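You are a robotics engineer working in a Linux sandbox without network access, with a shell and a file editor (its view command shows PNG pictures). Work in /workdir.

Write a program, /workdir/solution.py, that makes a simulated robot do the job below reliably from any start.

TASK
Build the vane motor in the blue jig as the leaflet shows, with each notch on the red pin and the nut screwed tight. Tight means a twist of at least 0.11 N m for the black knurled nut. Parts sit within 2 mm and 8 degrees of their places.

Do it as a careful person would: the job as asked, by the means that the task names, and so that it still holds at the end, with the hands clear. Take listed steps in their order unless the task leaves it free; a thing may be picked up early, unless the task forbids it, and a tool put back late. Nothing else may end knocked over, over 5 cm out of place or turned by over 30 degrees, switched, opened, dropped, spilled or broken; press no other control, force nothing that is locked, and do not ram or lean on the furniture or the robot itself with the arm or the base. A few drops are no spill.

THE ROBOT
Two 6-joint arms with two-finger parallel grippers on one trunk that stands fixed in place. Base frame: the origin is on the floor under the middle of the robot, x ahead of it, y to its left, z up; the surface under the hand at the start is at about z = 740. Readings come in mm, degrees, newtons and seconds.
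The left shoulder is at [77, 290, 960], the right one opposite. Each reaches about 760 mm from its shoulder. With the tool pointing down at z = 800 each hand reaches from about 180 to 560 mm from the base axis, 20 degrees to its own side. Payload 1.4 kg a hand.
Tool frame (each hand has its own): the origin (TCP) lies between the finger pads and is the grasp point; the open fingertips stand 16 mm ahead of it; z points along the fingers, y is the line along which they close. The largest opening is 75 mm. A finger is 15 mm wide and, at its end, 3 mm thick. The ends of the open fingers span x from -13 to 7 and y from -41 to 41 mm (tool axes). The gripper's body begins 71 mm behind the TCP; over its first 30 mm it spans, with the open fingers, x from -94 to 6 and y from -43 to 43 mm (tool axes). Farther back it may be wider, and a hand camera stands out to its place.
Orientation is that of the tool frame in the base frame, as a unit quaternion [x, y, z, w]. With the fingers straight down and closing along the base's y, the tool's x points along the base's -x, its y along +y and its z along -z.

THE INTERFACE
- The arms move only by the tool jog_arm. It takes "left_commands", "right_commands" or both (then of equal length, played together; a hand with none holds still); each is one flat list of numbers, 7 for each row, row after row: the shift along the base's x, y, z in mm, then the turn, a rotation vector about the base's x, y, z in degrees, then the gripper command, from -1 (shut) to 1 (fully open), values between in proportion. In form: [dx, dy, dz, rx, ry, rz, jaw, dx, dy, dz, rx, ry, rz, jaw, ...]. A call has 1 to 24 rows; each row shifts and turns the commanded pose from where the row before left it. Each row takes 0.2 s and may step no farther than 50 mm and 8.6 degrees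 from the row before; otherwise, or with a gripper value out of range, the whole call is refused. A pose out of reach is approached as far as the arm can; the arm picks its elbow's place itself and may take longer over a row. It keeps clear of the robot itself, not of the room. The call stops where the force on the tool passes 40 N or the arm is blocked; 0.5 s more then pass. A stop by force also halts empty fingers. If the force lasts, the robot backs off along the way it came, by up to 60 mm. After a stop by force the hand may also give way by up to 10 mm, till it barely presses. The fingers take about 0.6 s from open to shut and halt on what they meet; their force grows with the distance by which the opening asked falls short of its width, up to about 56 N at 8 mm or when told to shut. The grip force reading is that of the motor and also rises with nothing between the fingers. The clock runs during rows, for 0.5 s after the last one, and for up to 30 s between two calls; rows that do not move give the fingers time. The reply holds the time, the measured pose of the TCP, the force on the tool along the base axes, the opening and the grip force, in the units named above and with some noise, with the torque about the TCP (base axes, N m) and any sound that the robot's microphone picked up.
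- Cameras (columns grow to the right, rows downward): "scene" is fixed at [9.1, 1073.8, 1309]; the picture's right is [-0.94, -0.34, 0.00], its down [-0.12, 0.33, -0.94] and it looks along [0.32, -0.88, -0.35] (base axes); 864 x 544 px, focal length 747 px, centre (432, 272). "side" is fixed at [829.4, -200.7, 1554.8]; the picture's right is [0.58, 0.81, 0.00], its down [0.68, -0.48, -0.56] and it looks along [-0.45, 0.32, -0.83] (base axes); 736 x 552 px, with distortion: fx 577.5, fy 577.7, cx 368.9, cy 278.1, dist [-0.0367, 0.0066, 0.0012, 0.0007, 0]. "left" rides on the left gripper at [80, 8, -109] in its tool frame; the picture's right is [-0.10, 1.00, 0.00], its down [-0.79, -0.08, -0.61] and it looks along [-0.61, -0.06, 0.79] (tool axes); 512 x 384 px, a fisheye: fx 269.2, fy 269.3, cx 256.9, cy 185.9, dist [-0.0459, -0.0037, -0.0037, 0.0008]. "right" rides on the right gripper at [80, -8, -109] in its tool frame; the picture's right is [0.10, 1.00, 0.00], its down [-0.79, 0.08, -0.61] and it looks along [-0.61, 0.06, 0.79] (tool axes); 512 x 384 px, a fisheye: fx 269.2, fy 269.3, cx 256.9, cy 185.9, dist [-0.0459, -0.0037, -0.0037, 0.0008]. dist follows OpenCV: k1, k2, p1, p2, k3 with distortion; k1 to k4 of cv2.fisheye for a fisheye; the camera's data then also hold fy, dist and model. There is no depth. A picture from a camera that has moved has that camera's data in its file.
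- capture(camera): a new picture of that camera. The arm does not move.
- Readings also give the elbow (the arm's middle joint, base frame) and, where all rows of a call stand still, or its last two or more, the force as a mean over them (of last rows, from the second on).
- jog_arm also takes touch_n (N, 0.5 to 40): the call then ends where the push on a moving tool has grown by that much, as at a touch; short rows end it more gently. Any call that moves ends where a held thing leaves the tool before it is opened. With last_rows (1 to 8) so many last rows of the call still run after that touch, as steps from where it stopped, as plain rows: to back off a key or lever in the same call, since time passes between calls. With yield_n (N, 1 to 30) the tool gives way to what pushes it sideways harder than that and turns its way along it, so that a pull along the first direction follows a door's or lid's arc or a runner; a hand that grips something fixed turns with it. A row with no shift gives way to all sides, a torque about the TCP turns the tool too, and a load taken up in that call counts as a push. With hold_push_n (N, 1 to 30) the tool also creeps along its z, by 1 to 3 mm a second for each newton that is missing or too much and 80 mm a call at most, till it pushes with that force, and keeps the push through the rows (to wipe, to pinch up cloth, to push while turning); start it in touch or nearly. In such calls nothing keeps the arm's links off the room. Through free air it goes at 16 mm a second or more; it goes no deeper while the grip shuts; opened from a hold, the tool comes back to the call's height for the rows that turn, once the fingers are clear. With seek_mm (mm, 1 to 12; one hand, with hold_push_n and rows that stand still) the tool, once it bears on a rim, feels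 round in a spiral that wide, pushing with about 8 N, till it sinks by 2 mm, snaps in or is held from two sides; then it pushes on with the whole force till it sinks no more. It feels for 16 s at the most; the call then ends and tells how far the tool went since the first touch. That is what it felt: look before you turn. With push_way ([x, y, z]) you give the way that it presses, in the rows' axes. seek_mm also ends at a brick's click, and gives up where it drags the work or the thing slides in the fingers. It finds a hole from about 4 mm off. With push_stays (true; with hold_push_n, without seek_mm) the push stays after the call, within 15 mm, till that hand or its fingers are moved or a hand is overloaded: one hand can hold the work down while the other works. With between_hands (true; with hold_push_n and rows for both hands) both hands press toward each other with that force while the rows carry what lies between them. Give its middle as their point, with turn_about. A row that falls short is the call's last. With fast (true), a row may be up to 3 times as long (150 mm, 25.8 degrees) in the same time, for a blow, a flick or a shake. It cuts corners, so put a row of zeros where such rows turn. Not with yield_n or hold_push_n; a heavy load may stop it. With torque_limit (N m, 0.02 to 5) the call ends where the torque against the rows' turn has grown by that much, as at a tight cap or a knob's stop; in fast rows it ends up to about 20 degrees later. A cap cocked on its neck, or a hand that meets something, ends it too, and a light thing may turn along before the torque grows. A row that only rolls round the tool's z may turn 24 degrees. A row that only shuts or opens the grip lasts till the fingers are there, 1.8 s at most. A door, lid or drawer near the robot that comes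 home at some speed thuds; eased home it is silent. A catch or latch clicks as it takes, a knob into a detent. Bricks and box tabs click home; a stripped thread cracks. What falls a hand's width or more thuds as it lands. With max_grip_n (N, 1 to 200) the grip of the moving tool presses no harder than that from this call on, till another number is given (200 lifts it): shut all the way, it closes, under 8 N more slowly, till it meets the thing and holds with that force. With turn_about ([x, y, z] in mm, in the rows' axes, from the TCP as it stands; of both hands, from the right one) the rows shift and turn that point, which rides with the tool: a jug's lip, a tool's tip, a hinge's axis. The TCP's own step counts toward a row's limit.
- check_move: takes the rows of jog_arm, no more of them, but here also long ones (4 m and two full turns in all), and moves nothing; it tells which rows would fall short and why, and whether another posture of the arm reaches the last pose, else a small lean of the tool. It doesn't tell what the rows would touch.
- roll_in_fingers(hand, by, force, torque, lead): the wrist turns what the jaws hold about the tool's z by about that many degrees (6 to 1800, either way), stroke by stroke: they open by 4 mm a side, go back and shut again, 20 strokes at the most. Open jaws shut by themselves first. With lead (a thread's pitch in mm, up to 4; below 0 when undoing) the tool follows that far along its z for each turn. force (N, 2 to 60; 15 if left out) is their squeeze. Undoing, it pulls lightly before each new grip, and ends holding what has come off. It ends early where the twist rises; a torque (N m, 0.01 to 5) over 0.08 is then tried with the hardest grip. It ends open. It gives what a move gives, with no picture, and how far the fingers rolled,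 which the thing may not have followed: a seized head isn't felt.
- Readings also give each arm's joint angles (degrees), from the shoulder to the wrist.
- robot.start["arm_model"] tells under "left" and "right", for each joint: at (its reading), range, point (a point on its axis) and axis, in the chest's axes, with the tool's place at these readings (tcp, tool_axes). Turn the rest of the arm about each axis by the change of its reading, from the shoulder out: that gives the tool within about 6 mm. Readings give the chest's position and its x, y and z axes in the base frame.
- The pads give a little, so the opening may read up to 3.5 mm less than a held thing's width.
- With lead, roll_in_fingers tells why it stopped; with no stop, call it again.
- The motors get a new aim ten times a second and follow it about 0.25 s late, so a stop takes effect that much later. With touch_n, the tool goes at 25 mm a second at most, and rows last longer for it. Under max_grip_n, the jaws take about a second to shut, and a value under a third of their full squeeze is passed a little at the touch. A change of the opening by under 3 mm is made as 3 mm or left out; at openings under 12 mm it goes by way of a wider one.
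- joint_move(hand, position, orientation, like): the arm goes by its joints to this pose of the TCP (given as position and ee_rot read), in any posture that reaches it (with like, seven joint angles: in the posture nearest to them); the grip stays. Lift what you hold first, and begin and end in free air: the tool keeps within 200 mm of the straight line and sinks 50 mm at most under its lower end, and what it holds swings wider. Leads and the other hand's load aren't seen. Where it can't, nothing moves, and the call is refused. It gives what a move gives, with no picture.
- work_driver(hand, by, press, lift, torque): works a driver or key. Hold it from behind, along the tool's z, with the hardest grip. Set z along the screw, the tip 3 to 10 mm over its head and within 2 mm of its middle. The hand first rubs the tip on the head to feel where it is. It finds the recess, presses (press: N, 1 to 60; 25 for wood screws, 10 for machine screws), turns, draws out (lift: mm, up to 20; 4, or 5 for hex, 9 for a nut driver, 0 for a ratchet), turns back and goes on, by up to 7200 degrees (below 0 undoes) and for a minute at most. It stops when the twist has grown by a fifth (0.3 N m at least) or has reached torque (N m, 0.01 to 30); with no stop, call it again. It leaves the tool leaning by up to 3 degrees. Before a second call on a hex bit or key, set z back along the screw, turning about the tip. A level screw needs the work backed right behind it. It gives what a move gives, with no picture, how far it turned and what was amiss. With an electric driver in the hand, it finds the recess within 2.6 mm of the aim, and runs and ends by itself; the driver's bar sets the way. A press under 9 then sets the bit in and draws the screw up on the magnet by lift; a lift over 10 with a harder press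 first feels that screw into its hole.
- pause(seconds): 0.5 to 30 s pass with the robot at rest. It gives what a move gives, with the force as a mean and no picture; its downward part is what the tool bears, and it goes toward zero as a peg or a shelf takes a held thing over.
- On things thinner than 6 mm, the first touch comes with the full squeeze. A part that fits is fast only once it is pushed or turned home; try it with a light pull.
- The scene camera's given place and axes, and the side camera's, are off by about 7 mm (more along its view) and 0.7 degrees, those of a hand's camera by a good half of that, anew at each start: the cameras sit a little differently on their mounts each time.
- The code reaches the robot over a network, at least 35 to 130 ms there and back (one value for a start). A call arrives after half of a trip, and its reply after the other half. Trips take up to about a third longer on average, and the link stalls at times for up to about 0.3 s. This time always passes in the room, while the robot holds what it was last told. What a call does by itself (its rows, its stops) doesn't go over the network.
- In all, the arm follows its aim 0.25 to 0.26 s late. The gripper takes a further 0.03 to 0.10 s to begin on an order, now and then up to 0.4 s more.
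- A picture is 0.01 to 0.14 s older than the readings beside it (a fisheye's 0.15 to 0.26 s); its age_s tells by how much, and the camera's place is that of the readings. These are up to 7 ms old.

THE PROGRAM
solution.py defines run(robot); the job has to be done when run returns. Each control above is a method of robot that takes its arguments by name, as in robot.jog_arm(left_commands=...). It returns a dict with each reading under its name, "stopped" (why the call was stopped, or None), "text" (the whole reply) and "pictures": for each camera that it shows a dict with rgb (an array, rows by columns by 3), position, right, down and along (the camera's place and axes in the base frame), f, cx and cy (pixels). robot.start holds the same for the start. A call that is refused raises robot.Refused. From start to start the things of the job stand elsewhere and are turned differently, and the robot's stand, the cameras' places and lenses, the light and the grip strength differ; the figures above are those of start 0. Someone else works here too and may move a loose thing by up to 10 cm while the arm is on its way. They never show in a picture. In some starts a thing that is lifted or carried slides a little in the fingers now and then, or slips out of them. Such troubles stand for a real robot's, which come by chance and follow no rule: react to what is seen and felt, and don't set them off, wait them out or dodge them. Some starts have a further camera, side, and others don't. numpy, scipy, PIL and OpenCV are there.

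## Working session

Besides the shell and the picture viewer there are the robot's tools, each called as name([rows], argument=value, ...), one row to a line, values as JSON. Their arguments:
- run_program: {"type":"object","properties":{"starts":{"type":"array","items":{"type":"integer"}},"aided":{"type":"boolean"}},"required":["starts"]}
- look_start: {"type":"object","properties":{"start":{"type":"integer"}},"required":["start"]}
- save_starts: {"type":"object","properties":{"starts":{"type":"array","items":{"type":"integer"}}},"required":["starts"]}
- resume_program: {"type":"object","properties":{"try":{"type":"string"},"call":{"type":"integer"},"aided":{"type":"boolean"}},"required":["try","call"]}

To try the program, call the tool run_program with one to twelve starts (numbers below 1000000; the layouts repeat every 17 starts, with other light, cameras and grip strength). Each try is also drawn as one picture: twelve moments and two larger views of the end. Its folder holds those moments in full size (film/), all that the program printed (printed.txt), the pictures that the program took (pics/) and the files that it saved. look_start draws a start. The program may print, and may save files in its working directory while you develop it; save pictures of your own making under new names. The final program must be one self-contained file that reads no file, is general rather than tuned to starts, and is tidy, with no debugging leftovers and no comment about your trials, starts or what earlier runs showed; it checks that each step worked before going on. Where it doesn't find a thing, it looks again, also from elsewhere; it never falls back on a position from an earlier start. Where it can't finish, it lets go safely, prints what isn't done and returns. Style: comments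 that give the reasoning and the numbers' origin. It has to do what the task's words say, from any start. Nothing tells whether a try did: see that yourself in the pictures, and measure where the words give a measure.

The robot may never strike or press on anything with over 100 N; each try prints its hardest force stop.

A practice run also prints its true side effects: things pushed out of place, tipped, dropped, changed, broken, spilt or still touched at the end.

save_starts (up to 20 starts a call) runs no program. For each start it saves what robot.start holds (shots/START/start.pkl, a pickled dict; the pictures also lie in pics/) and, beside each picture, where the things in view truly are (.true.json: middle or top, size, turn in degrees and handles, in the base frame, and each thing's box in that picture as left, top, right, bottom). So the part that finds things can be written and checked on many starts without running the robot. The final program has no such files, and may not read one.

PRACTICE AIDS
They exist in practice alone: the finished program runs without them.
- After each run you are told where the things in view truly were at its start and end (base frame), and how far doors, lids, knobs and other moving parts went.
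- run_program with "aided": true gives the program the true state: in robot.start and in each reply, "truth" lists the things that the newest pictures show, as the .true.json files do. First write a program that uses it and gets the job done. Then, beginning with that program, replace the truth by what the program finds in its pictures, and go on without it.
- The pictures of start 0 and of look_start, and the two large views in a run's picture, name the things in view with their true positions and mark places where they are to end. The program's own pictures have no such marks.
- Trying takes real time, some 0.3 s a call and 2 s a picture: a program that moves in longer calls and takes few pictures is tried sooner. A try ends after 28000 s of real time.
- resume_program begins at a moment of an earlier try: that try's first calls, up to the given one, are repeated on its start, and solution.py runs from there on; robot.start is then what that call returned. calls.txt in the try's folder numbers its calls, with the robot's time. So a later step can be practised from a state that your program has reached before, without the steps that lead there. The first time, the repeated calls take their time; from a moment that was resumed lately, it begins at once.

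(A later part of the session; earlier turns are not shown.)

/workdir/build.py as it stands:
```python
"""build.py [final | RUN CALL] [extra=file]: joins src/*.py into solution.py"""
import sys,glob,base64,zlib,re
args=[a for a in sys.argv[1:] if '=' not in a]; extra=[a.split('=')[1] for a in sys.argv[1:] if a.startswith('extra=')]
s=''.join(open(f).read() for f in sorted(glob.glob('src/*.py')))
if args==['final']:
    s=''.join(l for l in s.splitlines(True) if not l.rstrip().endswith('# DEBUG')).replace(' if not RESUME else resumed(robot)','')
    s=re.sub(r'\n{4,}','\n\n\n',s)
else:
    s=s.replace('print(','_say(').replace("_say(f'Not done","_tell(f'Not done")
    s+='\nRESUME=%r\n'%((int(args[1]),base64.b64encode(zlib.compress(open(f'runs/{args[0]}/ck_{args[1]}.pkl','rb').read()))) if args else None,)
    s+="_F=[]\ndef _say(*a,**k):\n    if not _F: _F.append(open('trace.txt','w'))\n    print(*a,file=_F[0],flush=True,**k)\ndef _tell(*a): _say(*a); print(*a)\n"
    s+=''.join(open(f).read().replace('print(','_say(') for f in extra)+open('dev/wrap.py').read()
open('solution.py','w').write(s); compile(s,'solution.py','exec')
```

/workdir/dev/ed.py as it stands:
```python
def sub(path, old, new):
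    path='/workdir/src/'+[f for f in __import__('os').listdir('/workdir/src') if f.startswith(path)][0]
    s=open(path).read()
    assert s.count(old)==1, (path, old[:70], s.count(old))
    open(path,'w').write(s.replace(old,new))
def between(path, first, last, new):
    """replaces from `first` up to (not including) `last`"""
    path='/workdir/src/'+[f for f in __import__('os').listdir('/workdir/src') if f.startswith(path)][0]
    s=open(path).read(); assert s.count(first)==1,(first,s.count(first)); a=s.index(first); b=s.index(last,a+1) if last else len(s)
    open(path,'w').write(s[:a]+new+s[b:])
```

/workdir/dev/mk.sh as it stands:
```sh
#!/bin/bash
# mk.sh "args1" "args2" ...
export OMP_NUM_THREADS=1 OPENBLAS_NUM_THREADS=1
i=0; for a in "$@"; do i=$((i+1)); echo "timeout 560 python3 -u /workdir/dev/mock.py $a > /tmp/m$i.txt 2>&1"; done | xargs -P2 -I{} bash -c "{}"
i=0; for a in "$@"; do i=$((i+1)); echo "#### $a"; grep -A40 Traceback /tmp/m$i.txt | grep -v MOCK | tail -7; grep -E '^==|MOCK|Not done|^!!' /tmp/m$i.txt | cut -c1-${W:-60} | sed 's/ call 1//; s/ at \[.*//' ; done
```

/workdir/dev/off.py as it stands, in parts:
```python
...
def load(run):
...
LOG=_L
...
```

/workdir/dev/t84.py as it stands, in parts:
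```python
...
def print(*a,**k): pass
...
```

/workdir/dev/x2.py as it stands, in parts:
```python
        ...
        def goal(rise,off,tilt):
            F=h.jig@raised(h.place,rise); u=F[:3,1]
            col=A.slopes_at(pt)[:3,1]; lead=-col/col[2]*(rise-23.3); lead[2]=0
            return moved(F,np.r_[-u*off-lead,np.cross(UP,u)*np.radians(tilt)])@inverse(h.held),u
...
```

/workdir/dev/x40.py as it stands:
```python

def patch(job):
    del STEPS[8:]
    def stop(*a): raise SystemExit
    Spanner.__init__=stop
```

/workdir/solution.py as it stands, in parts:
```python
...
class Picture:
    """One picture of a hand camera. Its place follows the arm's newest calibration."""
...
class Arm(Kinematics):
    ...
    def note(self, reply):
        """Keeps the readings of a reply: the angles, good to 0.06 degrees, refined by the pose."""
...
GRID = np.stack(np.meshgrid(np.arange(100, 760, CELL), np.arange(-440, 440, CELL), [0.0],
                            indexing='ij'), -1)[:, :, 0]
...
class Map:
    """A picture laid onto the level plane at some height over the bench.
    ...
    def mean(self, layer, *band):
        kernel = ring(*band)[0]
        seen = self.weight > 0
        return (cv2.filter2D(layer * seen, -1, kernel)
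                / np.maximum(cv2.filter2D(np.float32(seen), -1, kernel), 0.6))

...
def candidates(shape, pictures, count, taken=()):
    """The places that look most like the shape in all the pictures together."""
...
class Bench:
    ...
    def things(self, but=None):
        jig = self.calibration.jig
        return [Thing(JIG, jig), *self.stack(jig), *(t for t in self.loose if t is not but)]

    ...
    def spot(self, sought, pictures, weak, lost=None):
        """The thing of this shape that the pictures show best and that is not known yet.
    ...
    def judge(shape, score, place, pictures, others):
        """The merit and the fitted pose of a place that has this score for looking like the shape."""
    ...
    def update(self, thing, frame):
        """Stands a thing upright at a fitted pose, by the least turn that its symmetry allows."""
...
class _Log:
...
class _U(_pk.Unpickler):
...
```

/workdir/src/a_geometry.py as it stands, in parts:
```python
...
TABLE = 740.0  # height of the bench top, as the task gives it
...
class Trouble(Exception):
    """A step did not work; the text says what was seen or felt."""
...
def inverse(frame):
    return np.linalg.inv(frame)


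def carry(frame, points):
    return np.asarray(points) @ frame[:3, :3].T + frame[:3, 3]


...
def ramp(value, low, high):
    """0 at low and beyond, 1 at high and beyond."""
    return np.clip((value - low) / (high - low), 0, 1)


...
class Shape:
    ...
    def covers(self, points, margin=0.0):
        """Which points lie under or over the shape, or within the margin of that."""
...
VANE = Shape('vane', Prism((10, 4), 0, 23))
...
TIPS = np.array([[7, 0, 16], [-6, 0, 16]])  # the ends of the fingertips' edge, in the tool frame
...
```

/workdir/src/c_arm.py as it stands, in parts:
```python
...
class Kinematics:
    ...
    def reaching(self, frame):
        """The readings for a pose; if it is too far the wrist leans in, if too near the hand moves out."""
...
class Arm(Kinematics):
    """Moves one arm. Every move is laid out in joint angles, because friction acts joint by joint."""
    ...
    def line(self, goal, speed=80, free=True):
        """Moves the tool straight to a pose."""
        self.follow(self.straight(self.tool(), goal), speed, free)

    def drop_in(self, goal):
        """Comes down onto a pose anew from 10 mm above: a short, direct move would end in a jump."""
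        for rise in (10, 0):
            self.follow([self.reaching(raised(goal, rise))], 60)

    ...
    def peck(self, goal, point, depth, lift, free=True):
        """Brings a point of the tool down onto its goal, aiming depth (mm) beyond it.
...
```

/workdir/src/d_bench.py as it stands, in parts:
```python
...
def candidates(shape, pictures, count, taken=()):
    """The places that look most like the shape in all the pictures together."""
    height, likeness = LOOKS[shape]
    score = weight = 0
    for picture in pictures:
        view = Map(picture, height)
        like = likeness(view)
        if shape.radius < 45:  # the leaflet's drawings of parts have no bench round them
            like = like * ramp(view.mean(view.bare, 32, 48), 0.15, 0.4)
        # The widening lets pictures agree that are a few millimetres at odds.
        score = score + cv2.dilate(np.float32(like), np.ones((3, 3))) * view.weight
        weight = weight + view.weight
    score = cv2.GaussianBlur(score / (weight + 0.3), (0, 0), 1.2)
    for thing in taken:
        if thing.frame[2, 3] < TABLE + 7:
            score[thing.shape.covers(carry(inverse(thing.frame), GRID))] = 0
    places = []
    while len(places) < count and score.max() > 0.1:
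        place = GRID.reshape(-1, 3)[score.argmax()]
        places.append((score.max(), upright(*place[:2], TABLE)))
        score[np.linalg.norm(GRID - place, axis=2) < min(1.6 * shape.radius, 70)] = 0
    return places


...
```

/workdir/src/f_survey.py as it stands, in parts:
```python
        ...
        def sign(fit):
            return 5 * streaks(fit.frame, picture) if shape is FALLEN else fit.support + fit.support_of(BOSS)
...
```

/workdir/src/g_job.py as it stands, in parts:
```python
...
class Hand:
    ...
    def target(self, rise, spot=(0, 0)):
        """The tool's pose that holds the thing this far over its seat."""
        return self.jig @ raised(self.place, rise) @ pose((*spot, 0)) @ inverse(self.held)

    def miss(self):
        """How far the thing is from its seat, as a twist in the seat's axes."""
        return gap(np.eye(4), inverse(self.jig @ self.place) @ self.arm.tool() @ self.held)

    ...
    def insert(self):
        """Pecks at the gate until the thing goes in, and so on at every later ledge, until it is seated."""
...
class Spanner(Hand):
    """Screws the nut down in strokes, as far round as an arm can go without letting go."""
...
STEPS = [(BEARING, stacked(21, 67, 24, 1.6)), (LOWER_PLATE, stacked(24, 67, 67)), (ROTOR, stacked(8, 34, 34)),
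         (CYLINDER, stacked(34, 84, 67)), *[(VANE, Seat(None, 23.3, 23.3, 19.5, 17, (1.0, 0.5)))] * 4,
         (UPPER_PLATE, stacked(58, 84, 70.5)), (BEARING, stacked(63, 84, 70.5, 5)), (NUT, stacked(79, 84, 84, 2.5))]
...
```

View /tmp/m.png

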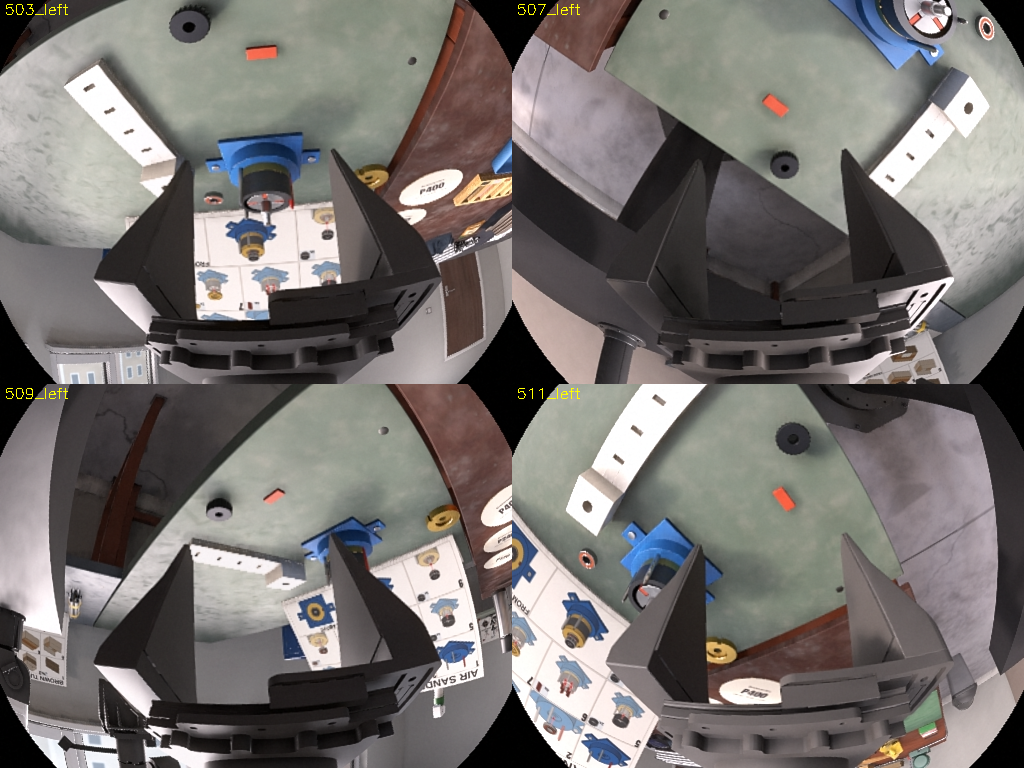

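```bash
cd /workdir && python3 build.py && cat > dev/t113.py <<'E'
"""t113.py RUN CK: merits of the lost thing's shapes in the pictures of the last seek"""
import sys,pickle,numpy as np,importlib.util
run,ck=sys.argv[1],int(sys.argv[2])
spec=importlib.util.spec_from_file_location('sol','/workdir/solution.py'); S=importlib.util.module_from_spec(spec); spec.loader.exec_module(S); S.LOG=S._Log.__new__(S._Log); S.LOG.__dict__.update(log=[],notes=[],base=0)
S._say=lambda *a,**k:None
job,_=S._U(open(f'/workdir/runs/{run}/ck_{ck}.pkl','rb')).load()
s,log,notes=pickle.load(open(f'/workdir/runs/{run}/log.pkl','rb'))
pics=[]
for n,k,r in log:
    if n=='capture':
        a=job.arms[k['camera']=='right']; pics.append(S.Picture(a,r['pictures'][a.hand]))
    else:
        for a in job.arms: a.note(r)
pics=pics[-3:]
b=job.bench; lost=[t for t in b.loose if t.shape is S.VANE][0]; others=[t for t in b.things(lost) if t.slot is None]
print('edge',b.edge)
for shape in (S.VANE,S.FLAT):
    for score,place in S.candidates(shape,pics,3,others):
        m,f=b.judge(shape,score,place,pics,others); print(shape is S.FLAT,place[:2,3],round(score,2),round(m,2),f[:2,3].round())
for p in pics:
    m=S.Map(p,4)
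    for xy in ((341,184),(351,11),(341,215)):
        i=np.unravel_index(np.linalg.norm(S.GRID[...,:2]-xy,axis=2).argmin(),S.GRID.shape[:2]); print(xy,'light %.2f warm %.2f'%(m.light[i],m.warm[i]),m.rgb[i].round(),'warm ring %.2f'%m.mean(np.float32(m.warm>0.2),25,35)[i],end=' | ')
    print()
t=b.spot(S.VANE,pics,False,lost); print(t and (t.shape is S.FLAT,t.frame[:2,3]))
E
python3 dev/t113.py 069_start367 456
```

```text
edge 182.5
False [341.5 184. ] 0.87 1.03 [347. 177.]
False [332.5 184. ] 0.83 0.92 [332. 177.]
False [313.  218.5] 0.77 0.48 [313. 218.]
True [356.5  13. ] 0.88 1.3 [357.  11.]
True [344.5 191.5] 0.82 -0.06 [340. 187.]
True [418. 190.] 0.79 -0.15 [418. 190.]
(341, 184) light -0.64 warm 0.43 [98. 64. 57.] warm ring 0.45 | (351, 11) light -0.11 warm 0.25 [151. 124. 108.] warm ring 0.00 | (341, 215) light -0.33 warm 0.28 [125.  92.  86.] warm ring 0.88 | 
(341, 184) light -0.39 warm 0.39 [125.  87.  79.] warm ring 0.43 | (351, 11) light -0.83 warm 0.73 [98. 49. 41.] warm ring -0.00 | (341, 215) light -2.95 warm -0.04 [0. 0. 0.] warm ring 0.61 | 
(341, 184) light -0.10 warm 0.06 [126. 114. 112.] warm ring 0.00 | (351, 11) light -0.26 warm 0.47 [135.  92.  78.] warm ring 0.00 | (341, 215) light -0.11 warm 0.08 [125. 113. 110.] warm ring 0.00 | 
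(False, array([347.38403726, 176.61472743]))
```

```bash
cd /workdir && grep -n "'   at'" src/g_job.py | cut -c1-200; python3 - <<'E'
import glob,re,numpy as np
n=0; P=[]
for f in sorted(glob.glob('/workdir/runs/0[56][0-9]_start*/trace.txt')):
    cur=[]
    for l in open(f).read().splitlines()+['==']:
        m=re.match(r'   at \[(.*?)\]',l)
        if m: cur.append(np.array(m.group(1).split(),float))
        elif cur and not l.startswith('   drift'):
            n+=1
            for a,b in zip(cur,cur[1:]):
                if np.abs(a[:2]).max()>=3.5 and a[2]<4: P.append((f.split('/')[3],a,b))
            cur=[]
print(n,len(P))
A=np.array([p[1][:2] for p in P]); B=np.array([p[2][:2] for p in P])
k=(A*B).sum(1)/(A*A).sum(1)
print('repeat share',np.percentile(k,[10,25,50,75,90]).round(2))
for p,kk in zip(P,k): print(p[0][:3],p[0][-3:],p[1],p[2],round(kk,1))
E
```

```text
93:            print('   at', along.round(1), report(miss)[3:])  # DEBUG
948 25
repeat share [-0.04  0.28  0.64  0.97  1.22]
050 264 [-3.7 -0.1 -1.8] [ 0.4 -0.2 -2.2] -0.1
052 292 [-3.5 -4.4 -1.9] [ 1.6 -1.   0.4] -0.0
052 302 [-4.6 -3.4 -2.8] [0.1 0.2 2.9] -0.0
053 304 [-3.5  0.2 -2.9] [-5.9 -0.6 -2.8] 1.7
053 304 [-5.9 -0.6 -2.8] [-4.8 -1.1 -2.6] 0.8
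053 304 [-4.8 -1.1 -2.6] [-1.8 -1.2 -2.7] 0.4
053 305 [ -3.8  -3.6 -12.3] [-2.5 -2.2 -4.9] 0.6
053 309 [-4.6 -2.2 -2.5] [ 0.3 -0.7  0.6] 0.0
053 309 [-4.1  1.3 -3.2] [-3.1  0.1 -3.8] 0.7
053 318 [-3.6  1.7 -7.8] [-3.   1.5 -2.7] 0.8
053 318 [0.9 3.7 2. ] [ 2.2 -1.6 -1.6] -0.3
053 318 [-4.7  0.3 -4.4] [-5.7 -0.1 -5.4] 1.2
053 318 [-5.7 -0.1 -5.4] [-3.1 -0.7 -3.3] 0.5
062 338 [-4.6 -1.8 -7. ] [-1.7  0.5  2.7] 0.3
068 364 [-2.9 -3.9 -2.5] [-0.8 -1.9 -4.8] 0.4
068 366 [-3.5 -1.2 -1.9] [ 0.2 -0.4 -1.4] -0.0
068 367 [-4.4  5.2 -3.7] [-4.   4.8 -2.1] 0.9
068 367 [-4.   4.8 -2.1] [-2.6  3.2  0.2] 0.7
068 368 [ 0.6  3.7 -1.6] [ 0.9  1.3 -1. ] 0.4
069 367 [-2.8  4.7 -2.4] [-4.7  5.  -3.5] 1.2
069 367 [-4.7  5.  -3.5] [-6.8  7.4 -3.8] 1.5
069 367 [-6.8  7.4 -3.8] [-3.7  4.3 -3. ] 0.6
069 367 [-3.7  4.3 -3. ] [-2.9  4.8 -2.5] 1.0
069 367 [-2.9  4.8 -2.5] [-3.1  5.1 -2. ] 1.1
069 367 [-3.1  5.1 -2. ] [-3.9  4.7 -1.9] 1.0
```

```bash
cd /workdir && python3 - <<'E'
import sys; sys.path.insert(0,'dev')
from ed import sub
sub('d','''    VANE: (23, lambda m: ramp(m.mean(m.fibre, 0, 4), 0.1, 0.5) * ramp(m.mean(m.red, 25, 35), 0.3, 0.1)),
''','''    VANE: (23, lambda m: ramp(m.mean(m.fibre, 0, 4), 0.1, 0.5)
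           * ramp(m.mean(np.maximum(m.red, m.warm > 0.2), 25, 35), 0.35, 0.15)),
''')
sub('d','''# run across a circle of 14 mm, and so count below zero.
''','''# run across a circle of 14 mm, and so count below zero. The rim of the brown table is
# as red as a vane, but half of what lies round it is brown.
''')
sub('c','''    def touch_down(self, goal):''','''    def correct(self, goal):
        """Mends the bias after a free move that has ended far from this goal.

        The bias suits the posture in which it was learnt, and may be a degree off in another.
        The rest of a miss is chance, so only 0.6 of it is taken.
        """
        self.bias += 0.6 * np.clip(self.reaching(goal) - self.joints, -0.015, 0.015)

    def touch_down(self, goal):''')
sub('g','''                arm.peck(goal, TIPS.mean(0), 0, False)
            else:
                arm.drop_in(goal)
''','''                arm.peck(goal, TIPS.mean(0), 0, False)
                continue
            if np.hypot(*along[:2]) > 3.5 and along[2] < 3:  # low enough not to be resting on something
                arm.correct(goal)
            arm.drop_in(goal)
''')
E
python3 build.py && python3 dev/t113.py 069_start367 456 | grep -v light; python3 build.py 068_start367 433 extra=dev/x40.py
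```

```text
edge 182.5
False [569.5 -72.5] 0.64 0.67 [564. -66.]
False [356.5  10. ] 0.54 0.44 [356.  10.]
False [574. -89.] 0.54 0.65 [579. -90.]
True [356.5  13. ] 0.88 1.3 [357.  11.]
True [344.5 191.5] 0.82 -0.06 [340. 187.]
True [418. 190.] 0.79 -0.15 [418. 190.]
(True, array([357.15537973,  11.00064036]))
```

resume_program(try="068_start367", call=433, aided=true)

```text
start 367: the program ran to its end; ended at 738 s after 43 calls; force stops 0; side effects: none; picture: runs/070_start367/film.png
truly, at the start (base frame, mm): ball bearing middle [366.0, -233.0, 744.0], turned 49.0 degrees; bronze end plate middle [357.0, 114.0, 745.0], turned -83.0 degrees; ball bearing middle [585.0, -80.0, 744.0], turned -138.0 degrees; bronze end plate middle [562.0, 148.0, 745.0], turned 40.0 degrees; dark motor cylinder middle [421.0, -5.0, 752.0], turned -96.0 degrees; slotted rotor middle [561.0, -187.0, 778.0], turned -176.0 degrees; fibre vane middle [442.0, -122.0, 755.0], turned -81.0 degrees; fibre vane middle [408.0, -127.0, 755.0], turned -81.0 degrees; fibre vane middle [375.0, -133.0, 755.0], turned -81.0 degrees; fibre vane middle [341.0, -138.0, 755.0], turned -81.0 degrees; black knurled nut middle [312.0, -35.0, 748.0], turned -88.0 degrees; blue tray middle [420.0, 472.0, 771.0], turned -90.0 degrees; nylon parts holder middle [420.0, -125.0, 756.0], turned 99.0 degrees; wooden bar holder middle [603.0, 472.0, 768.0], turned -90.0 degrees; fine P400 sanding disc middle [590.0, 273.0, 761.0], turned 115.0 degrees; yellow-taped bundle middle [185.0, -580.0, 758.0], turned -179.0 degrees
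truly, at the end (base frame, mm): bronze end plate middle [500.0, 0.0, 769.0], turned -90.0 degrees; ball bearing middle [585.0, -80.0, 744.0], turned -138.0 degrees; bronze end plate middle [562.0, 148.0, 745.0], turned 40.0 degrees; dark motor cylinder middle [500.0, 0.0, 786.0], turned -90.0 degrees; slotted rotor middle [500.0, 0.0, 786.0], turned -90.0 degrees; black knurled nut middle [312.0, -35.0, 748.0], turned -88.0 degrees; nylon parts holder middle [421.0, -126.0, 756.0], turned 99.0 degrees; fine P400 sanding disc middle [590.0, 273.0, 761.0], turned 115.0 degrees; leaflet middle [732.0, -59.0, 873.0], turned -90.0 degrees; yellow-taped bundle middle [185.0, -580.0, 758.0], turned -179.0 degrees; medium P240 sanding disc middle [735.0, 269.0, 761.0], turned 95.0 degrees; red-taped bundle middle [115.0, -580.0, 758.0], turned -180.0 degrees; blue-taped bundle middle [45.0, -580.0, 758.0], turned 179.0 degrees; blue tray middle [420.0, 472.0, 771.0], turned -90.0 degrees; wooden bar holder middle [603.0, 472.0, 768.0], turned -90.0 degrees; brown tube carton left wall middle [-100.0, -510.0, 748.0], turned to 2.0 degrees (shut 90.0, open 0.0)
truly, parts that move: brown tube carton left wall turns from 90 (shut) to 0 (open) degrees: 2 at the start, 2 to 2 on the way, 2 at the end
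Traceback (most recent call last):
  File "solution.py", line 2313, in run
    try: _run(LOG)
         ~~~~^^^^^
  File "solution.py", line 2253, in run
    job.build()
    ~~~~~~~~~^^
  File "solution.py", line 2233, in build
    self.spanner = Spanner(self.bench)
                   ~~~~~~~^^^^^^^^^^^^
  File "solution.py", line 2271, in stop
    def stop(*a): raise SystemExit
                  ^^^^^^^^^^^^^^^^
SystemExit
calls 43 cpu 5
```

```bash
cd /workdir && cut -c1-200 runs/070_start367/trace.txt | grep -v "rotor 1\|jig \|drift"
```

```text
== vane call 433 left (24, 6)  cost 5.7 at [354.   2.] to [520.   1. 774.] yaws [0, 0]
   check holder 263 0.97 [-1.5  0.1 -1.4 -0.1  0.1 -0.4] z 741.5 notch 0.0
   check nut 99 0.79 [ 2.9 -6.9 -0.5  0.1  0.2  0. ] z 742.1 notch 0.77
   check vane 53 0.91 [ 2.5  1.4  0.3  0.1  0.  -1.5] z 740.3 notch 0.0
   check vane 31 0.86 [1.4 0.3 0.1 0.  0.  1.8] z 740.3 notch 0.0
   felt 36 0.78 [-2.   0.3  0.6  0.  -0.  -0. ] level 741.0 [-4.9, 4.4, 7.6]
   at [-2.5  4.6 -2.1] [0.3 0.4 0.1]
   at [-3.1  5.5 -1.5] [0.6 0.6 0.1]
   at [-0.7  2.2  0. ] [0.1 0.1 0.1]
   gripped 2.6 53.1
  over 23.3 [-1.5 -0.1 28.4  0.2 -0.1  0.5] [0. 0.]  
  peck [ 1.   0.4 17.4 -0.2 -1.  -0.1] [-4.0, 2.1, -0.1]
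  true [ 0.3 -0.2 11.5 -0.1 -0.4  0.1] 17 r 14.4 [([500.0, 0.0, 786.0], 0), ([516.0, 1.0, 798.0], 2)]
  true [ 0.6  0.5 13.2 -0.  -0.6  0.2] 17 r 14.1 [([500.0, 0.0, 786.0], 0), ([515.0, 0.0, 800.0], 2)]
  placed 0 0 [0. 0. 0. 0. 0. 0.] [([500.0, -14.0, 785.0], 89.0, 0), ([514.0, 0.0, 785.0], 0.0, 0), ([484.0, 0.0, 785.0], 0.0, 0), ([500.0, 14.0, 785.0], -90.0, 0)]
   rotor 93 0.77 [ 0.1 -1.1  0.3  0.1  0.   0. ]
  placed 15 30 [0. 0. 0. 0. 0. 0.] [([514.0, 0.0, 785.0], 0.0, 0)]
```

```bash
cd /workdir && grep -n "def covers" -A8 src/a_geometry.py | head -30 && python3 - <<'E'
import sys; sys.path.insert(0,'dev')
from ed import sub
sub('d','''    for thing in taken:
        if thing.frame[2, 3] < TABLE + 7:
            score[thing.shape.covers(carry(inverse(thing.frame), GRID))] = 0
''','''    margin = 15 * (shape is VANE)  # at a vane's height, a map smears the bearings' orange rings that far
    for thing in taken:
        if thing.frame[2, 3] < TABLE + 7:
            score[thing.shape.covers(carry(inverse(thing.frame), GRID), margin)] = 0
''')
E
python3 build.py && python3 dev/t113.py 069_start367 456 | grep -v light
```

```text
221:    def covers(self, points, margin=0.0):
222-        """Which points lie under or over the shape, or within the margin of that."""
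223-        xy, result = points[..., :2], False
224-        for prism in self.prisms:
225-            if prism.mode == 'add' and prism.round:
226-                result |= np.linalg.norm(xy - prism.at, axis=-1) < prism.half + margin
227-            elif prism.mode == 'add':
228-                result |= (np.abs(xy - prism.at) < prism.half + margin).all(-1)
229-        return result
edge 182.5
False [356.5  10. ] 0.54 0.44 [356.  10.]
False [356.5   1. ] 0.34 0.27 [356.   1.]
False [358.  19.] 0.32 0.3 [358.  19.]
True [356.5  13. ] 0.88 1.3 [357.  11.]
True [344.5 191.5] 0.82 -0.06 [340. 187.]
True [418. 190.] 0.79 -0.15 [418. 190.]
(True, array([357.15537973,  11.00064036]))
```

```bash
cd /workdir && cat > dev/x41.py <<'E'

def patch(job):
    del STEPS[8:]
    def stop(*a): raise Trouble('test over')
    Spanner.__init__=stop
    peck=Arm.peck; n=[0]
    def bad(self,goal,point,depth,lift,free=True):
        if free: return peck(self,goal,point,depth,lift)
        h=job.hand; inward=-np.sign(h.place[:2,0]@h.place[:2,3])
        peck(self,h.target(h.miss()[2],(-2*inward,0)),point,0,False,False)
    Arm.peck=bad
    job.withdraw=lambda:None
E
python3 build.py 068_start367 433 extra=dev/x41.py
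```

```text
(no output)
```

resume_program(try="068_start367", call=433, aided=true)

```text
start 367: the program ran to its end; ended at 680 s after 0 calls; force stops 0; side effects: none; picture: runs/071_start367/film.png
truly, at the start (base frame, mm): ball bearing middle [366.0, -233.0, 744.0], turned 49.0 degrees; bronze end plate middle [357.0, 114.0, 745.0], turned -83.0 degrees; ball bearing middle [585.0, -80.0, 744.0], turned -138.0 degrees; bronze end plate middle [562.0, 148.0, 745.0], turned 40.0 degrees; dark motor cylinder middle [421.0, -5.0, 752.0], turned -96.0 degrees; slotted rotor middle [561.0, -187.0, 778.0], turned -176.0 degrees; fibre vane middle [442.0, -122.0, 755.0], turned -81.0 degrees; fibre vane middle [408.0, -127.0, 755.0], turned -81.0 degrees; fibre vane middle [375.0, -133.0, 755.0], turned -81.0 degrees; fibre vane middle [341.0, -138.0, 755.0], turned -81.0 degrees; black knurled nut middle [312.0, -35.0, 748.0], turned -88.0 degrees; blue tray middle [420.0, 472.0, 771.0], turned -90.0 degrees; nylon parts holder middle [420.0, -125.0, 756.0], turned 99.0 degrees; wooden bar holder middle [603.0, 472.0, 768.0], turned -90.0 degrees; fine P400 sanding disc middle [590.0, 273.0, 761.0], turned 115.0 degrees; yellow-taped bundle middle [185.0, -580.0, 758.0], turned -179.0 degrees
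truly, at the end (base frame, mm): bronze end plate middle [500.0, 0.0, 769.0], turned -90.0 degrees; ball bearing middle [585.0, -80.0, 744.0], turned -138.0 degrees; bronze end plate middle [562.0, 148.0, 745.0], turned 40.0 degrees; dark motor cylinder middle [500.0, 0.0, 786.0], turned -90.0 degrees; slotted rotor middle [500.0, 0.0, 786.0], turned -90.0 degrees; fibre vane middle [351.0, 4.0, 751.0], turned -1.0 degrees; fibre vane middle [484.0, 0.0, 785.0], turned 0.0 degrees; black knurled nut middle [312.0, -35.0, 748.0], turned -88.0 degrees; nylon parts holder middle [421.0, -126.0, 756.0], turned 99.0 degrees; leaflet middle [732.0, -59.0, 873.0], turned -90.0 degrees; fine P400 sanding disc middle [590.0, 273.0, 761.0], turned 115.0 degrees; yellow-taped bundle middle [185.0, -580.0, 758.0], turned -179.0 degrees; red-taped bundle middle [115.0, -580.0, 758.0], turned -180.0 degrees; medium P240 sanding disc middle [735.0, 269.0, 761.0], turned 95.0 degrees; blue-taped bundle middle [45.0, -580.0, 758.0], turned 179.0 degrees; brown tube carton left wall middle [-100.0, -510.0, 748.0], turned to 2.0 degrees (shut 90.0, open 0.0)
truly, parts that move: brown tube carton left wall turns from 90 (shut) to 0 (open) degrees: 2 at the start, 2 to 2 on the way, 2 at the end
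Traceback (most recent call last):
  File "solution.py", line 2321, in run
    try: _run(LOG)
         ~~~~^^^^^
  File "solution.py", line 2254, in run
    job.build()
    ~~~~~~~~~^^
  File "solution.py", line 2232, in build
    self.attempt(self.move, *STEPS[len(self.bench.built)])
    ~~~~~~~~~~~~^^^^^^^^^^^^^^^^^^^^^^^^^^^^^^^^^^^^^^^^^^
  File "solution.py", line 2219, in attempt
    checkpoint(self)  # DEBUG
    ~~~~~~~~~~^^^^^^
  File "solution.py", line 2309, in checkpoint
    with open('ck_%d.pkl'%(LOG.base+len(LOG.log)),'wb') as f: _P(f).dump((job,LOG.start0))
                                                              ~~~~~~~~~~^^^^^^^^^^^^^^^^^^
AttributeError: Can't get local object 'patch.<locals>.<lambda>'
calls 0 cpu 0
```

```bash
cd /workdir && cut -c1-200 runs/071_start367/trace.txt | grep -v "rotor 1\|jig \|drift\|check"
```

```text
cut: runs/071_start367/trace.txt: No such file or directory
```

```bash
cd /workdir && sed -i 's/job.withdraw=lambda:None/Job.withdraw=lambda s:None/' dev/x41.py && python3 build.py 068_start367 433 extra=dev/x41.py
```

```text
(no output)
```

resume_program(try="068_start367", call=433, aided=true)

```text
start 367: the program ran to its end; ended at 744 s after 46 calls; force stops 0; side effects: none; picture: runs/072_start367/film.png
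truly, at the start (base frame, mm): ball bearing middle [366.0, -233.0, 744.0], turned 49.0 degrees; bronze end plate middle [357.0, 114.0, 745.0], turned -83.0 degrees; ball bearing middle [585.0, -80.0, 744.0], turned -138.0 degrees; bronze end plate middle [562.0, 148.0, 745.0], turned 40.0 degrees; dark motor cylinder middle [421.0, -5.0, 752.0], turned -96.0 degrees; slotted rotor middle [561.0, -187.0, 778.0], turned -176.0 degrees; fibre vane middle [442.0, -122.0, 755.0], turned -81.0 degrees; fibre vane middle [408.0, -127.0, 755.0], turned -81.0 degrees; fibre vane middle [375.0, -133.0, 755.0], turned -81.0 degrees; fibre vane middle [341.0, -138.0, 755.0], turned -81.0 degrees; black knurled nut middle [312.0, -35.0, 748.0], turned -88.0 degrees; blue tray middle [420.0, 472.0, 771.0], turned -90.0 degrees; nylon parts holder middle [420.0, -125.0, 756.0], turned 99.0 degrees; wooden bar holder middle [603.0, 472.0, 768.0], turned -90.0 degrees; fine P400 sanding disc middle [590.0, 273.0, 761.0], turned 115.0 degrees; yellow-taped bundle middle [185.0, -580.0, 758.0], turned -179.0 degrees
truly, at the end (base frame, mm): bronze end plate middle [500.0, 0.0, 769.0], turned -90.0 degrees; ball bearing middle [585.0, -80.0, 744.0], turned -138.0 degrees; bronze end plate middle [562.0, 148.0, 745.0], turned 40.0 degrees; dark motor cylinder middle [501.0, 0.0, 786.0], turned -89.0 degrees; slotted rotor middle [500.0, 0.0, 786.0], turned -90.0 degrees; black knurled nut middle [312.0, -35.0, 748.0], turned -88.0 degrees; nylon parts holder middle [421.0, -126.0, 756.0], turned 99.0 degrees; fine P400 sanding disc middle [590.0, 273.0, 761.0], turned 115.0 degrees; leaflet middle [732.0, -59.0, 873.0], turned -90.0 degrees; yellow-taped bundle middle [185.0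, -580.0, 758.0], turned -179.0 degrees; medium P240 sanding disc middle [735.0, 269.0, 761.0], turned 95.0 degrees; red-taped bundle middle [115.0, -580.0, 758.0], turned -180.0 degrees; blue-taped bundle middle [45.0, -580.0, 758.0], turned 179.0 degrees; blue tray middle [420.0, 472.0, 771.0], turned -90.0 degrees; wooden bar holder middle [603.0, 472.0, 768.0], turned -90.0 degrees; brown tube carton left wall middle [-100.0, -510.0, 748.0], turned to 2.0 degrees (shut 90.0, open 0.0)
truly, parts that move: brown tube carton left wall turns from 90 (shut) to 0 (open) degrees: 2 at the start, 2 to 2 on the way, 2 at the end
Not done: tighten the nut. Stopped because test over.
calls 46 cpu 6
```

```bash
cd /workdir && cut -c1-200 runs/072_start367/trace.txt | grep -v "rotor 1\|jig \|drift\|check"
```

```text
== vane call 433 left (24, 6)  cost 5.7 at [354.   2.] to [520.   1. 774.] yaws [0, 0]
   felt 48 0.64 [-0.6 -0.9  0.3 -0.  -0.  -0.1] level 740.7 [-4.6, 4.9, 9.8]
   at [-3.8  4.4 -2.7] [ 0.3  0.4 -0. ]
   at [-3.9  5.5 -2.8] [0.8 0.7 0.1]
   at [-0.   2.1  1.2] [0.  0.1 0.1]
   gripped 2.6 53.1
  over 23.3 [-1.6 -1.  28.2  0.2 -0.   0.4] [0. 0.]  
  peck [-0.9  1.3 21.7  0.5 -0.4 -0.2] [-0.5, 0.3, 1.9]
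  lower [ 1.4  1.6 14.7  0.1 -0.3 -0.3] [5.1, -3.9, 0.9]
  true [-0.3 -0.1 12.   0.1 -0.1  0.2] 15 r 15.0 [([500.0, 0.0, 786.0], 0), ([517.0, 1.0, 798.0], 1)]
  true [-0.7 -0.   9.3  0.1  0.1 -0.4] 15 r 15.4 [([500.0, 0.0, 786.0], 0), ([518.0, 1.0, 796.0], 0)]
  true [-1.   0.1  7.8  0.2  0.2 -0.2] 15 r 15.7 [([500.0, 0.0, 786.0], 0), ([518.0, 1.0, 794.0], 0)]
  true [-1.3  0.1  7.2  0.2  0.4 -0.1] 15 r 16.0 [([500.0, 0.0, 786.0], 0), ([518.0, 1.0, 794.0], 0)]
  true [-1.   0.1  7.3  0.6  0.8  0.8] 15 r 15.7 [([500.0, 0.0, 786.0], 0), ([518.0, 1.0, 794.0], 1)]
  true [-0.5  0.2  7.8  0.7  1.2  0.6] 15 r 15.2 [([499.0, 0.0, 786.0], 1), ([517.0, 0.0, 794.0], 1)]
  placed 0 0 [0. 0. 0. 0. 0. 0.] [([500.0, -14.0, 785.0], 90.0, 0), ([516.0, 0.0, 785.0], 0.0, 0), ([484.0, 0.0, 785.0], 0.0, 0), ([500.0, 15.0, 785.0], -90.0, 0)]
   rotor 94 0.86 [ 0.2 -0.9  0.3  0.   0.  -0.4]
  placed 15 33 [0. 0. 0. 0. 0. 0.] [([516.0, 0.0, 785.0], 0.0, 0)]
Not done: tighten the nut. Stopped because test over.
```

```bash
cd /workdir && python3 - <<'E'
import sys; sys.path.insert(0,'dev')
from ed import sub
sub('g','''            height = min(miss[2], rise + 1)
            if attempt < 3:
                arm.peck(self.target(height, (2 * inward, 0)), self.held[:3, 3], 0, False, free=False)
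            else:  # the wrist alone does not get it there, so the whole arm pushes, with up to 5 N
                arm.line(self.target(height - 1, (2 * (attempt - 1) * inward, 0)), 30, False)
''','''            if attempt < 3:
                arm.peck(self.target(min(miss[2], rise + 1), (2 * inward, 0)), self.held[:3, 3], 0, False, free=False)
            else:  # the wrist alone does not get it there, so the whole arm pushes, with up to 5 N
                arm.line(self.target(rise - 1, (2 * (attempt - 1) * inward, 0)), 30, False)
''')
E
python3 build.py 068_start367 433 extra=dev/x41.py
```

```text
(no output)
```

resume_program(try="068_start367", call=433, aided=true)

```text
start 367: the program ran to its end; ended at 747 s after 53 calls; force stops 0; side effects: none; picture: runs/073_start367/film.png
truly, at the start (base frame, mm): ball bearing middle [366.0, -233.0, 744.0], turned 49.0 degrees; bronze end plate middle [357.0, 114.0, 745.0], turned -83.0 degrees; ball bearing middle [585.0, -80.0, 744.0], turned -138.0 degrees; bronze end plate middle [562.0, 148.0, 745.0], turned 40.0 degrees; dark motor cylinder middle [421.0, -5.0, 752.0], turned -96.0 degrees; slotted rotor middle [561.0, -187.0, 778.0], turned -176.0 degrees; fibre vane middle [442.0, -122.0, 755.0], turned -81.0 degrees; fibre vane middle [408.0, -127.0, 755.0], turned -81.0 degrees; fibre vane middle [375.0, -133.0, 755.0], turned -81.0 degrees; fibre vane middle [341.0, -138.0, 755.0], turned -81.0 degrees; black knurled nut middle [312.0, -35.0, 748.0], turned -88.0 degrees; blue tray middle [420.0, 472.0, 771.0], turned -90.0 degrees; nylon parts holder middle [420.0, -125.0, 756.0], turned 99.0 degrees; wooden bar holder middle [603.0, 472.0, 768.0], turned -90.0 degrees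; fine P400 sanding disc middle [590.0, 273.0, 761.0], turned 115.0 degrees; yellow-taped bundle middle [185.0, -580.0, 758.0], turned -179.0 degrees
truly, at the end (base frame, mm): bronze end plate middle [500.0, 0.0, 769.0], turned -90.0 degrees; ball bearing middle [585.0, -80.0, 744.0], turned -138.0 degrees; bronze end plate middle [562.0, 148.0, 745.0], turned 40.0 degrees; dark motor cylinder middle [501.0, 0.0, 786.0], turned -89.0 degrees; slotted rotor middle [500.0, 0.0, 786.0], turned -89.0 degrees; black knurled nut middle [312.0, -35.0, 748.0], turned -88.0 degrees; nylon parts holder middle [421.0, -126.0, 756.0], turned 99.0 degrees; fine P400 sanding disc middle [590.0, 273.0, 761.0], turned 115.0 degrees; leaflet middle [732.0, -59.0, 873.0], turned -90.0 degrees; yellow-taped bundle middle [185.0, -580.0, 758.0], turned -179.0 degrees; medium P240 sanding disc middle [735.0, 269.0, 761.0], turned 95.0 degrees; red-taped bundle middle [115.0, -580.0, 758.0], turned -180.0 degrees; blue-taped bundle middle [45.0, -580.0, 758.0], turned 179.0 degrees; blue tray middle [420.0, 472.0, 771.0], turned -90.0 degrees; wooden bar holder middle [603.0, 472.0, 768.0], turned -90.0 degrees; brown tube carton left wall middle [-100.0, -510.0, 748.0], turned to 2.0 degrees (shut 90.0, open 0.0)
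truly, parts that move: brown tube carton left wall turns from 90 (shut) to 0 (open) degrees: 2 at the start, 2 to 2 on the way, 2 at the end
Not done: tighten the nut. Stopped because test over.
calls 53 cpu 6
```

```bash
cd /workdir && cut -c1-200 runs/073_start367/trace.txt | grep -v "rotor 1\|jig \|drift\|check"
```

```text
== vane call 433 left (24, 6)  cost 5.7 at [354.   2.] to [520.   1. 774.] yaws [0, 0]
   felt 51 0.66 [-0.6 -1.   0.7 -0.  -0.  -0.1] level 740.8 [-5.1, 4.3, 8.7]
   at [-3.2  4.9 -3.4] [ 0.4  0.4 -0. ]
   at [-2.4  4.2 -1.1] [0.4 0.4 0.1]
   at [-1.   2.6  1.2] [0.4 0.3 0. ]
   gripped 2.6 53.1
  over 23.3 [-1.  -0.3 28.6  0.  -0.   0.4] [0. 0.]  
  peck [ 0.3  0.1 18.6 -0.4 -0.9 -0.2] [-2.1, 1.6, 0.9]
  true [ 0.3 -0.1 11.1 -0.3 -0.5 -0.7] 16 r 14.4 [([500.0, 0.0, 786.0], 0), ([516.0, 1.0, 798.0], 1)]
  true [-1.   0.3 10.9 -0.4 -0.4 -0.8] 16 r 15.7 [([500.0, 0.0, 786.0], 0), ([517.0, 1.0, 798.0], 2)]
  true [-1.3  0.4 10.9 -0.3 -0.2  0.6] 16 r 16.0 [([500.0, 0.0, 786.0], 0), ([518.0, 0.0, 798.0], 2)]
  true [-1.2 -0.1 10.3 -0.6 -0.3  0.2] 16 r 15.9 [([500.0, 0.0, 786.0], 0), ([518.0, 1.0, 797.0], 2)]
  true [ 0.8  0.1 12.1  0.2  0.4  0.3] 16 r 13.9 [([500.0, 0.0, 786.0], 0), ([515.0, 1.0, 799.0], 2)]
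  placed 0 0 [0. 0. 0. 0. 0. 0.] [([500.0, -14.0, 785.0], 90.0, 0), ([515.0, 0.0, 785.0], 1.0, 0), ([484.0, 0.0, 785.0], -1.0, 0), ([500.0, 15.0, 785.0], -90.0, 0)]
   rotor 90 0.78 [ 0.2 -1.   0.3  0.  -0.  -1. ]
  placed 15 28 [0. 0. 0. 0. 0. 0.] [([515.0, 0.0, 785.0], 1.0, 0)]
Not done: tighten the nut. Stopped because test over.
```

```bash
cd /workdir && python3 build.py && (timeout 500 bash dev/mk.sh "14" 2>&1 | tail -4 | cut -c1-200); python3 build.py final && python3 dev/lint.py | cut -c1-160 | tail -12; diff final_v2.py solution.py; cp solution.py final_v3.py; cp -r src src_bak24
```

```text
== nut right (0, 1.0)  cost 4.0
== nut left (0, 1.0)  cost 0.1
== spanner left (8, 1.6666666666666665) cost 0 sweep 
MOCK calls 453 clock 694 cpu 123 screw 2303 [('bearing', [0.
named once: ['run']
attributes never read: set()
252 profile unused {'eye'}
362 seen_from unused {'eye'}
1312 merit undefined? {'thing', 'blockers'}
1321 fits undefined? {'shape', 'picture', 'blockers'}
1334 sign undefined? {'shape', 'picture'}
1877 room undefined? {'obstacles', 'self'}
long lines []
854a855,862
>     def correct(self, goal):
>         """Mends the bias after a free move that has ended far from this goal.
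> 
>         The bias suits the posture in which it was learnt, and may be a degree off in another.
>         The rest of a miss is chance, so only 0.6 of it is taken.
>         """
>         self.bias += 0.6 * np.clip(self.reaching(goal) - self.joints, -0.015, 0.015)
> 
909,911c917,922
<     def grip(self, opening):
<         """Queues taking the strain off the joints, so that nothing jumps, and then moving the fingers."""
<         self.queue([self.resting(self.joints)] * 2)
---
>     def grip(self, opening, strained=True):
>         """Queues taking any strain off the joints, so that nothing jumps, and then moving the fingers.
> 
>         Where the hand bears on nothing the aim is best left alone: a new one lets a joint slip a little.
>         """
>         self.queue([self.resting(self.joints) if strained else self.aim] * 2)
988c999,1000
< # run across a circle of 14 mm, and so count below zero.
---
> # run across a circle of 14 mm, and so count below zero. The rim of the brown table is
> # as red as a vane, but half of what lies round it is brown.
1002c1014,1015
<     VANE: (23, lambda m: ramp(m.mean(m.fibre, 0, 4), 0.1, 0.5) * ramp(m.mean(m.red, 25, 35), 0.3, 0.1)),
---
>     VANE: (23, lambda m: ramp(m.mean(m.fibre, 0, 4), 0.1, 0.5)
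>            * ramp(m.mean(np.maximum(m.red, m.warm > 0.2), 25, 35), 0.35, 0.15)),
1022a1036
>     margin = 15 * (shape is VANE)  # at a vane's height, a map smears the bearings' orange rings that far
1025c1039
<             score[thing.shape.covers(carry(inverse(thing.frame), GRID))] = 0
---
>             score[thing.shape.covers(carry(inverse(thing.frame), GRID), margin)] = 0
1239a1254,1255
>         if self.shape is BEARING:  # at the steepest lean it hangs by the tips' corners, and swings at its pocket's edge
>             costs[[lean > 30 for _, lean, _ in self.kinds]] += 2
1705,1706c1721,1724
<             else:
<                 arm.drop_in(goal)
---
>                 continue
>             if np.hypot(*along[:2]) > 3.5 and along[2] < 3:  # low enough not to be resting on something
>                 arm.correct(goal)
>             arm.drop_in(goal)
1867c1885
<         for attempt in range(5):
---
>         for attempt in range(6):
1872c1890
<             if attempt == 4 or attempt > 0 and miss[0] * inward > 0.7 - 0.4 * attempt:
---
>             if attempt == 5 or attempt > 0 and miss[0] * inward > 0.7 - 0.4 * min(attempt, 3):
1874,1875c1892,1896
<             arm.peck(self.target(min(miss[2], rise + 1), (2 * inward, 0)), self.held[:3, 3], 0, False, free=False)
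<         arm.grip(0)
---
>             if attempt < 3:
>                 arm.peck(self.target(min(miss[2], rise + 1), (2 * inward, 0)), self.held[:3, 3], 0, False, free=False)
>             else:  # the wrist alone does not get it there, so the whole arm pushes, with up to 5 N
>                 arm.line(self.target(rise - 1, (2 * (attempt - 1) * inward, 0)), 30, False)
>         arm.grip(0, strained=False)
1894c1915
<     def let_go(self, opening):
---
>     def let_go(self, opening, strained=True):
1900c1921
<         arm.grip(opening)
---
>         arm.grip(opening, strained)
2117c2138
<         hand.let_go(hand.part.ajar)
---
>         hand.let_go(hand.part.ajar, strained=shape is not VANE)
```

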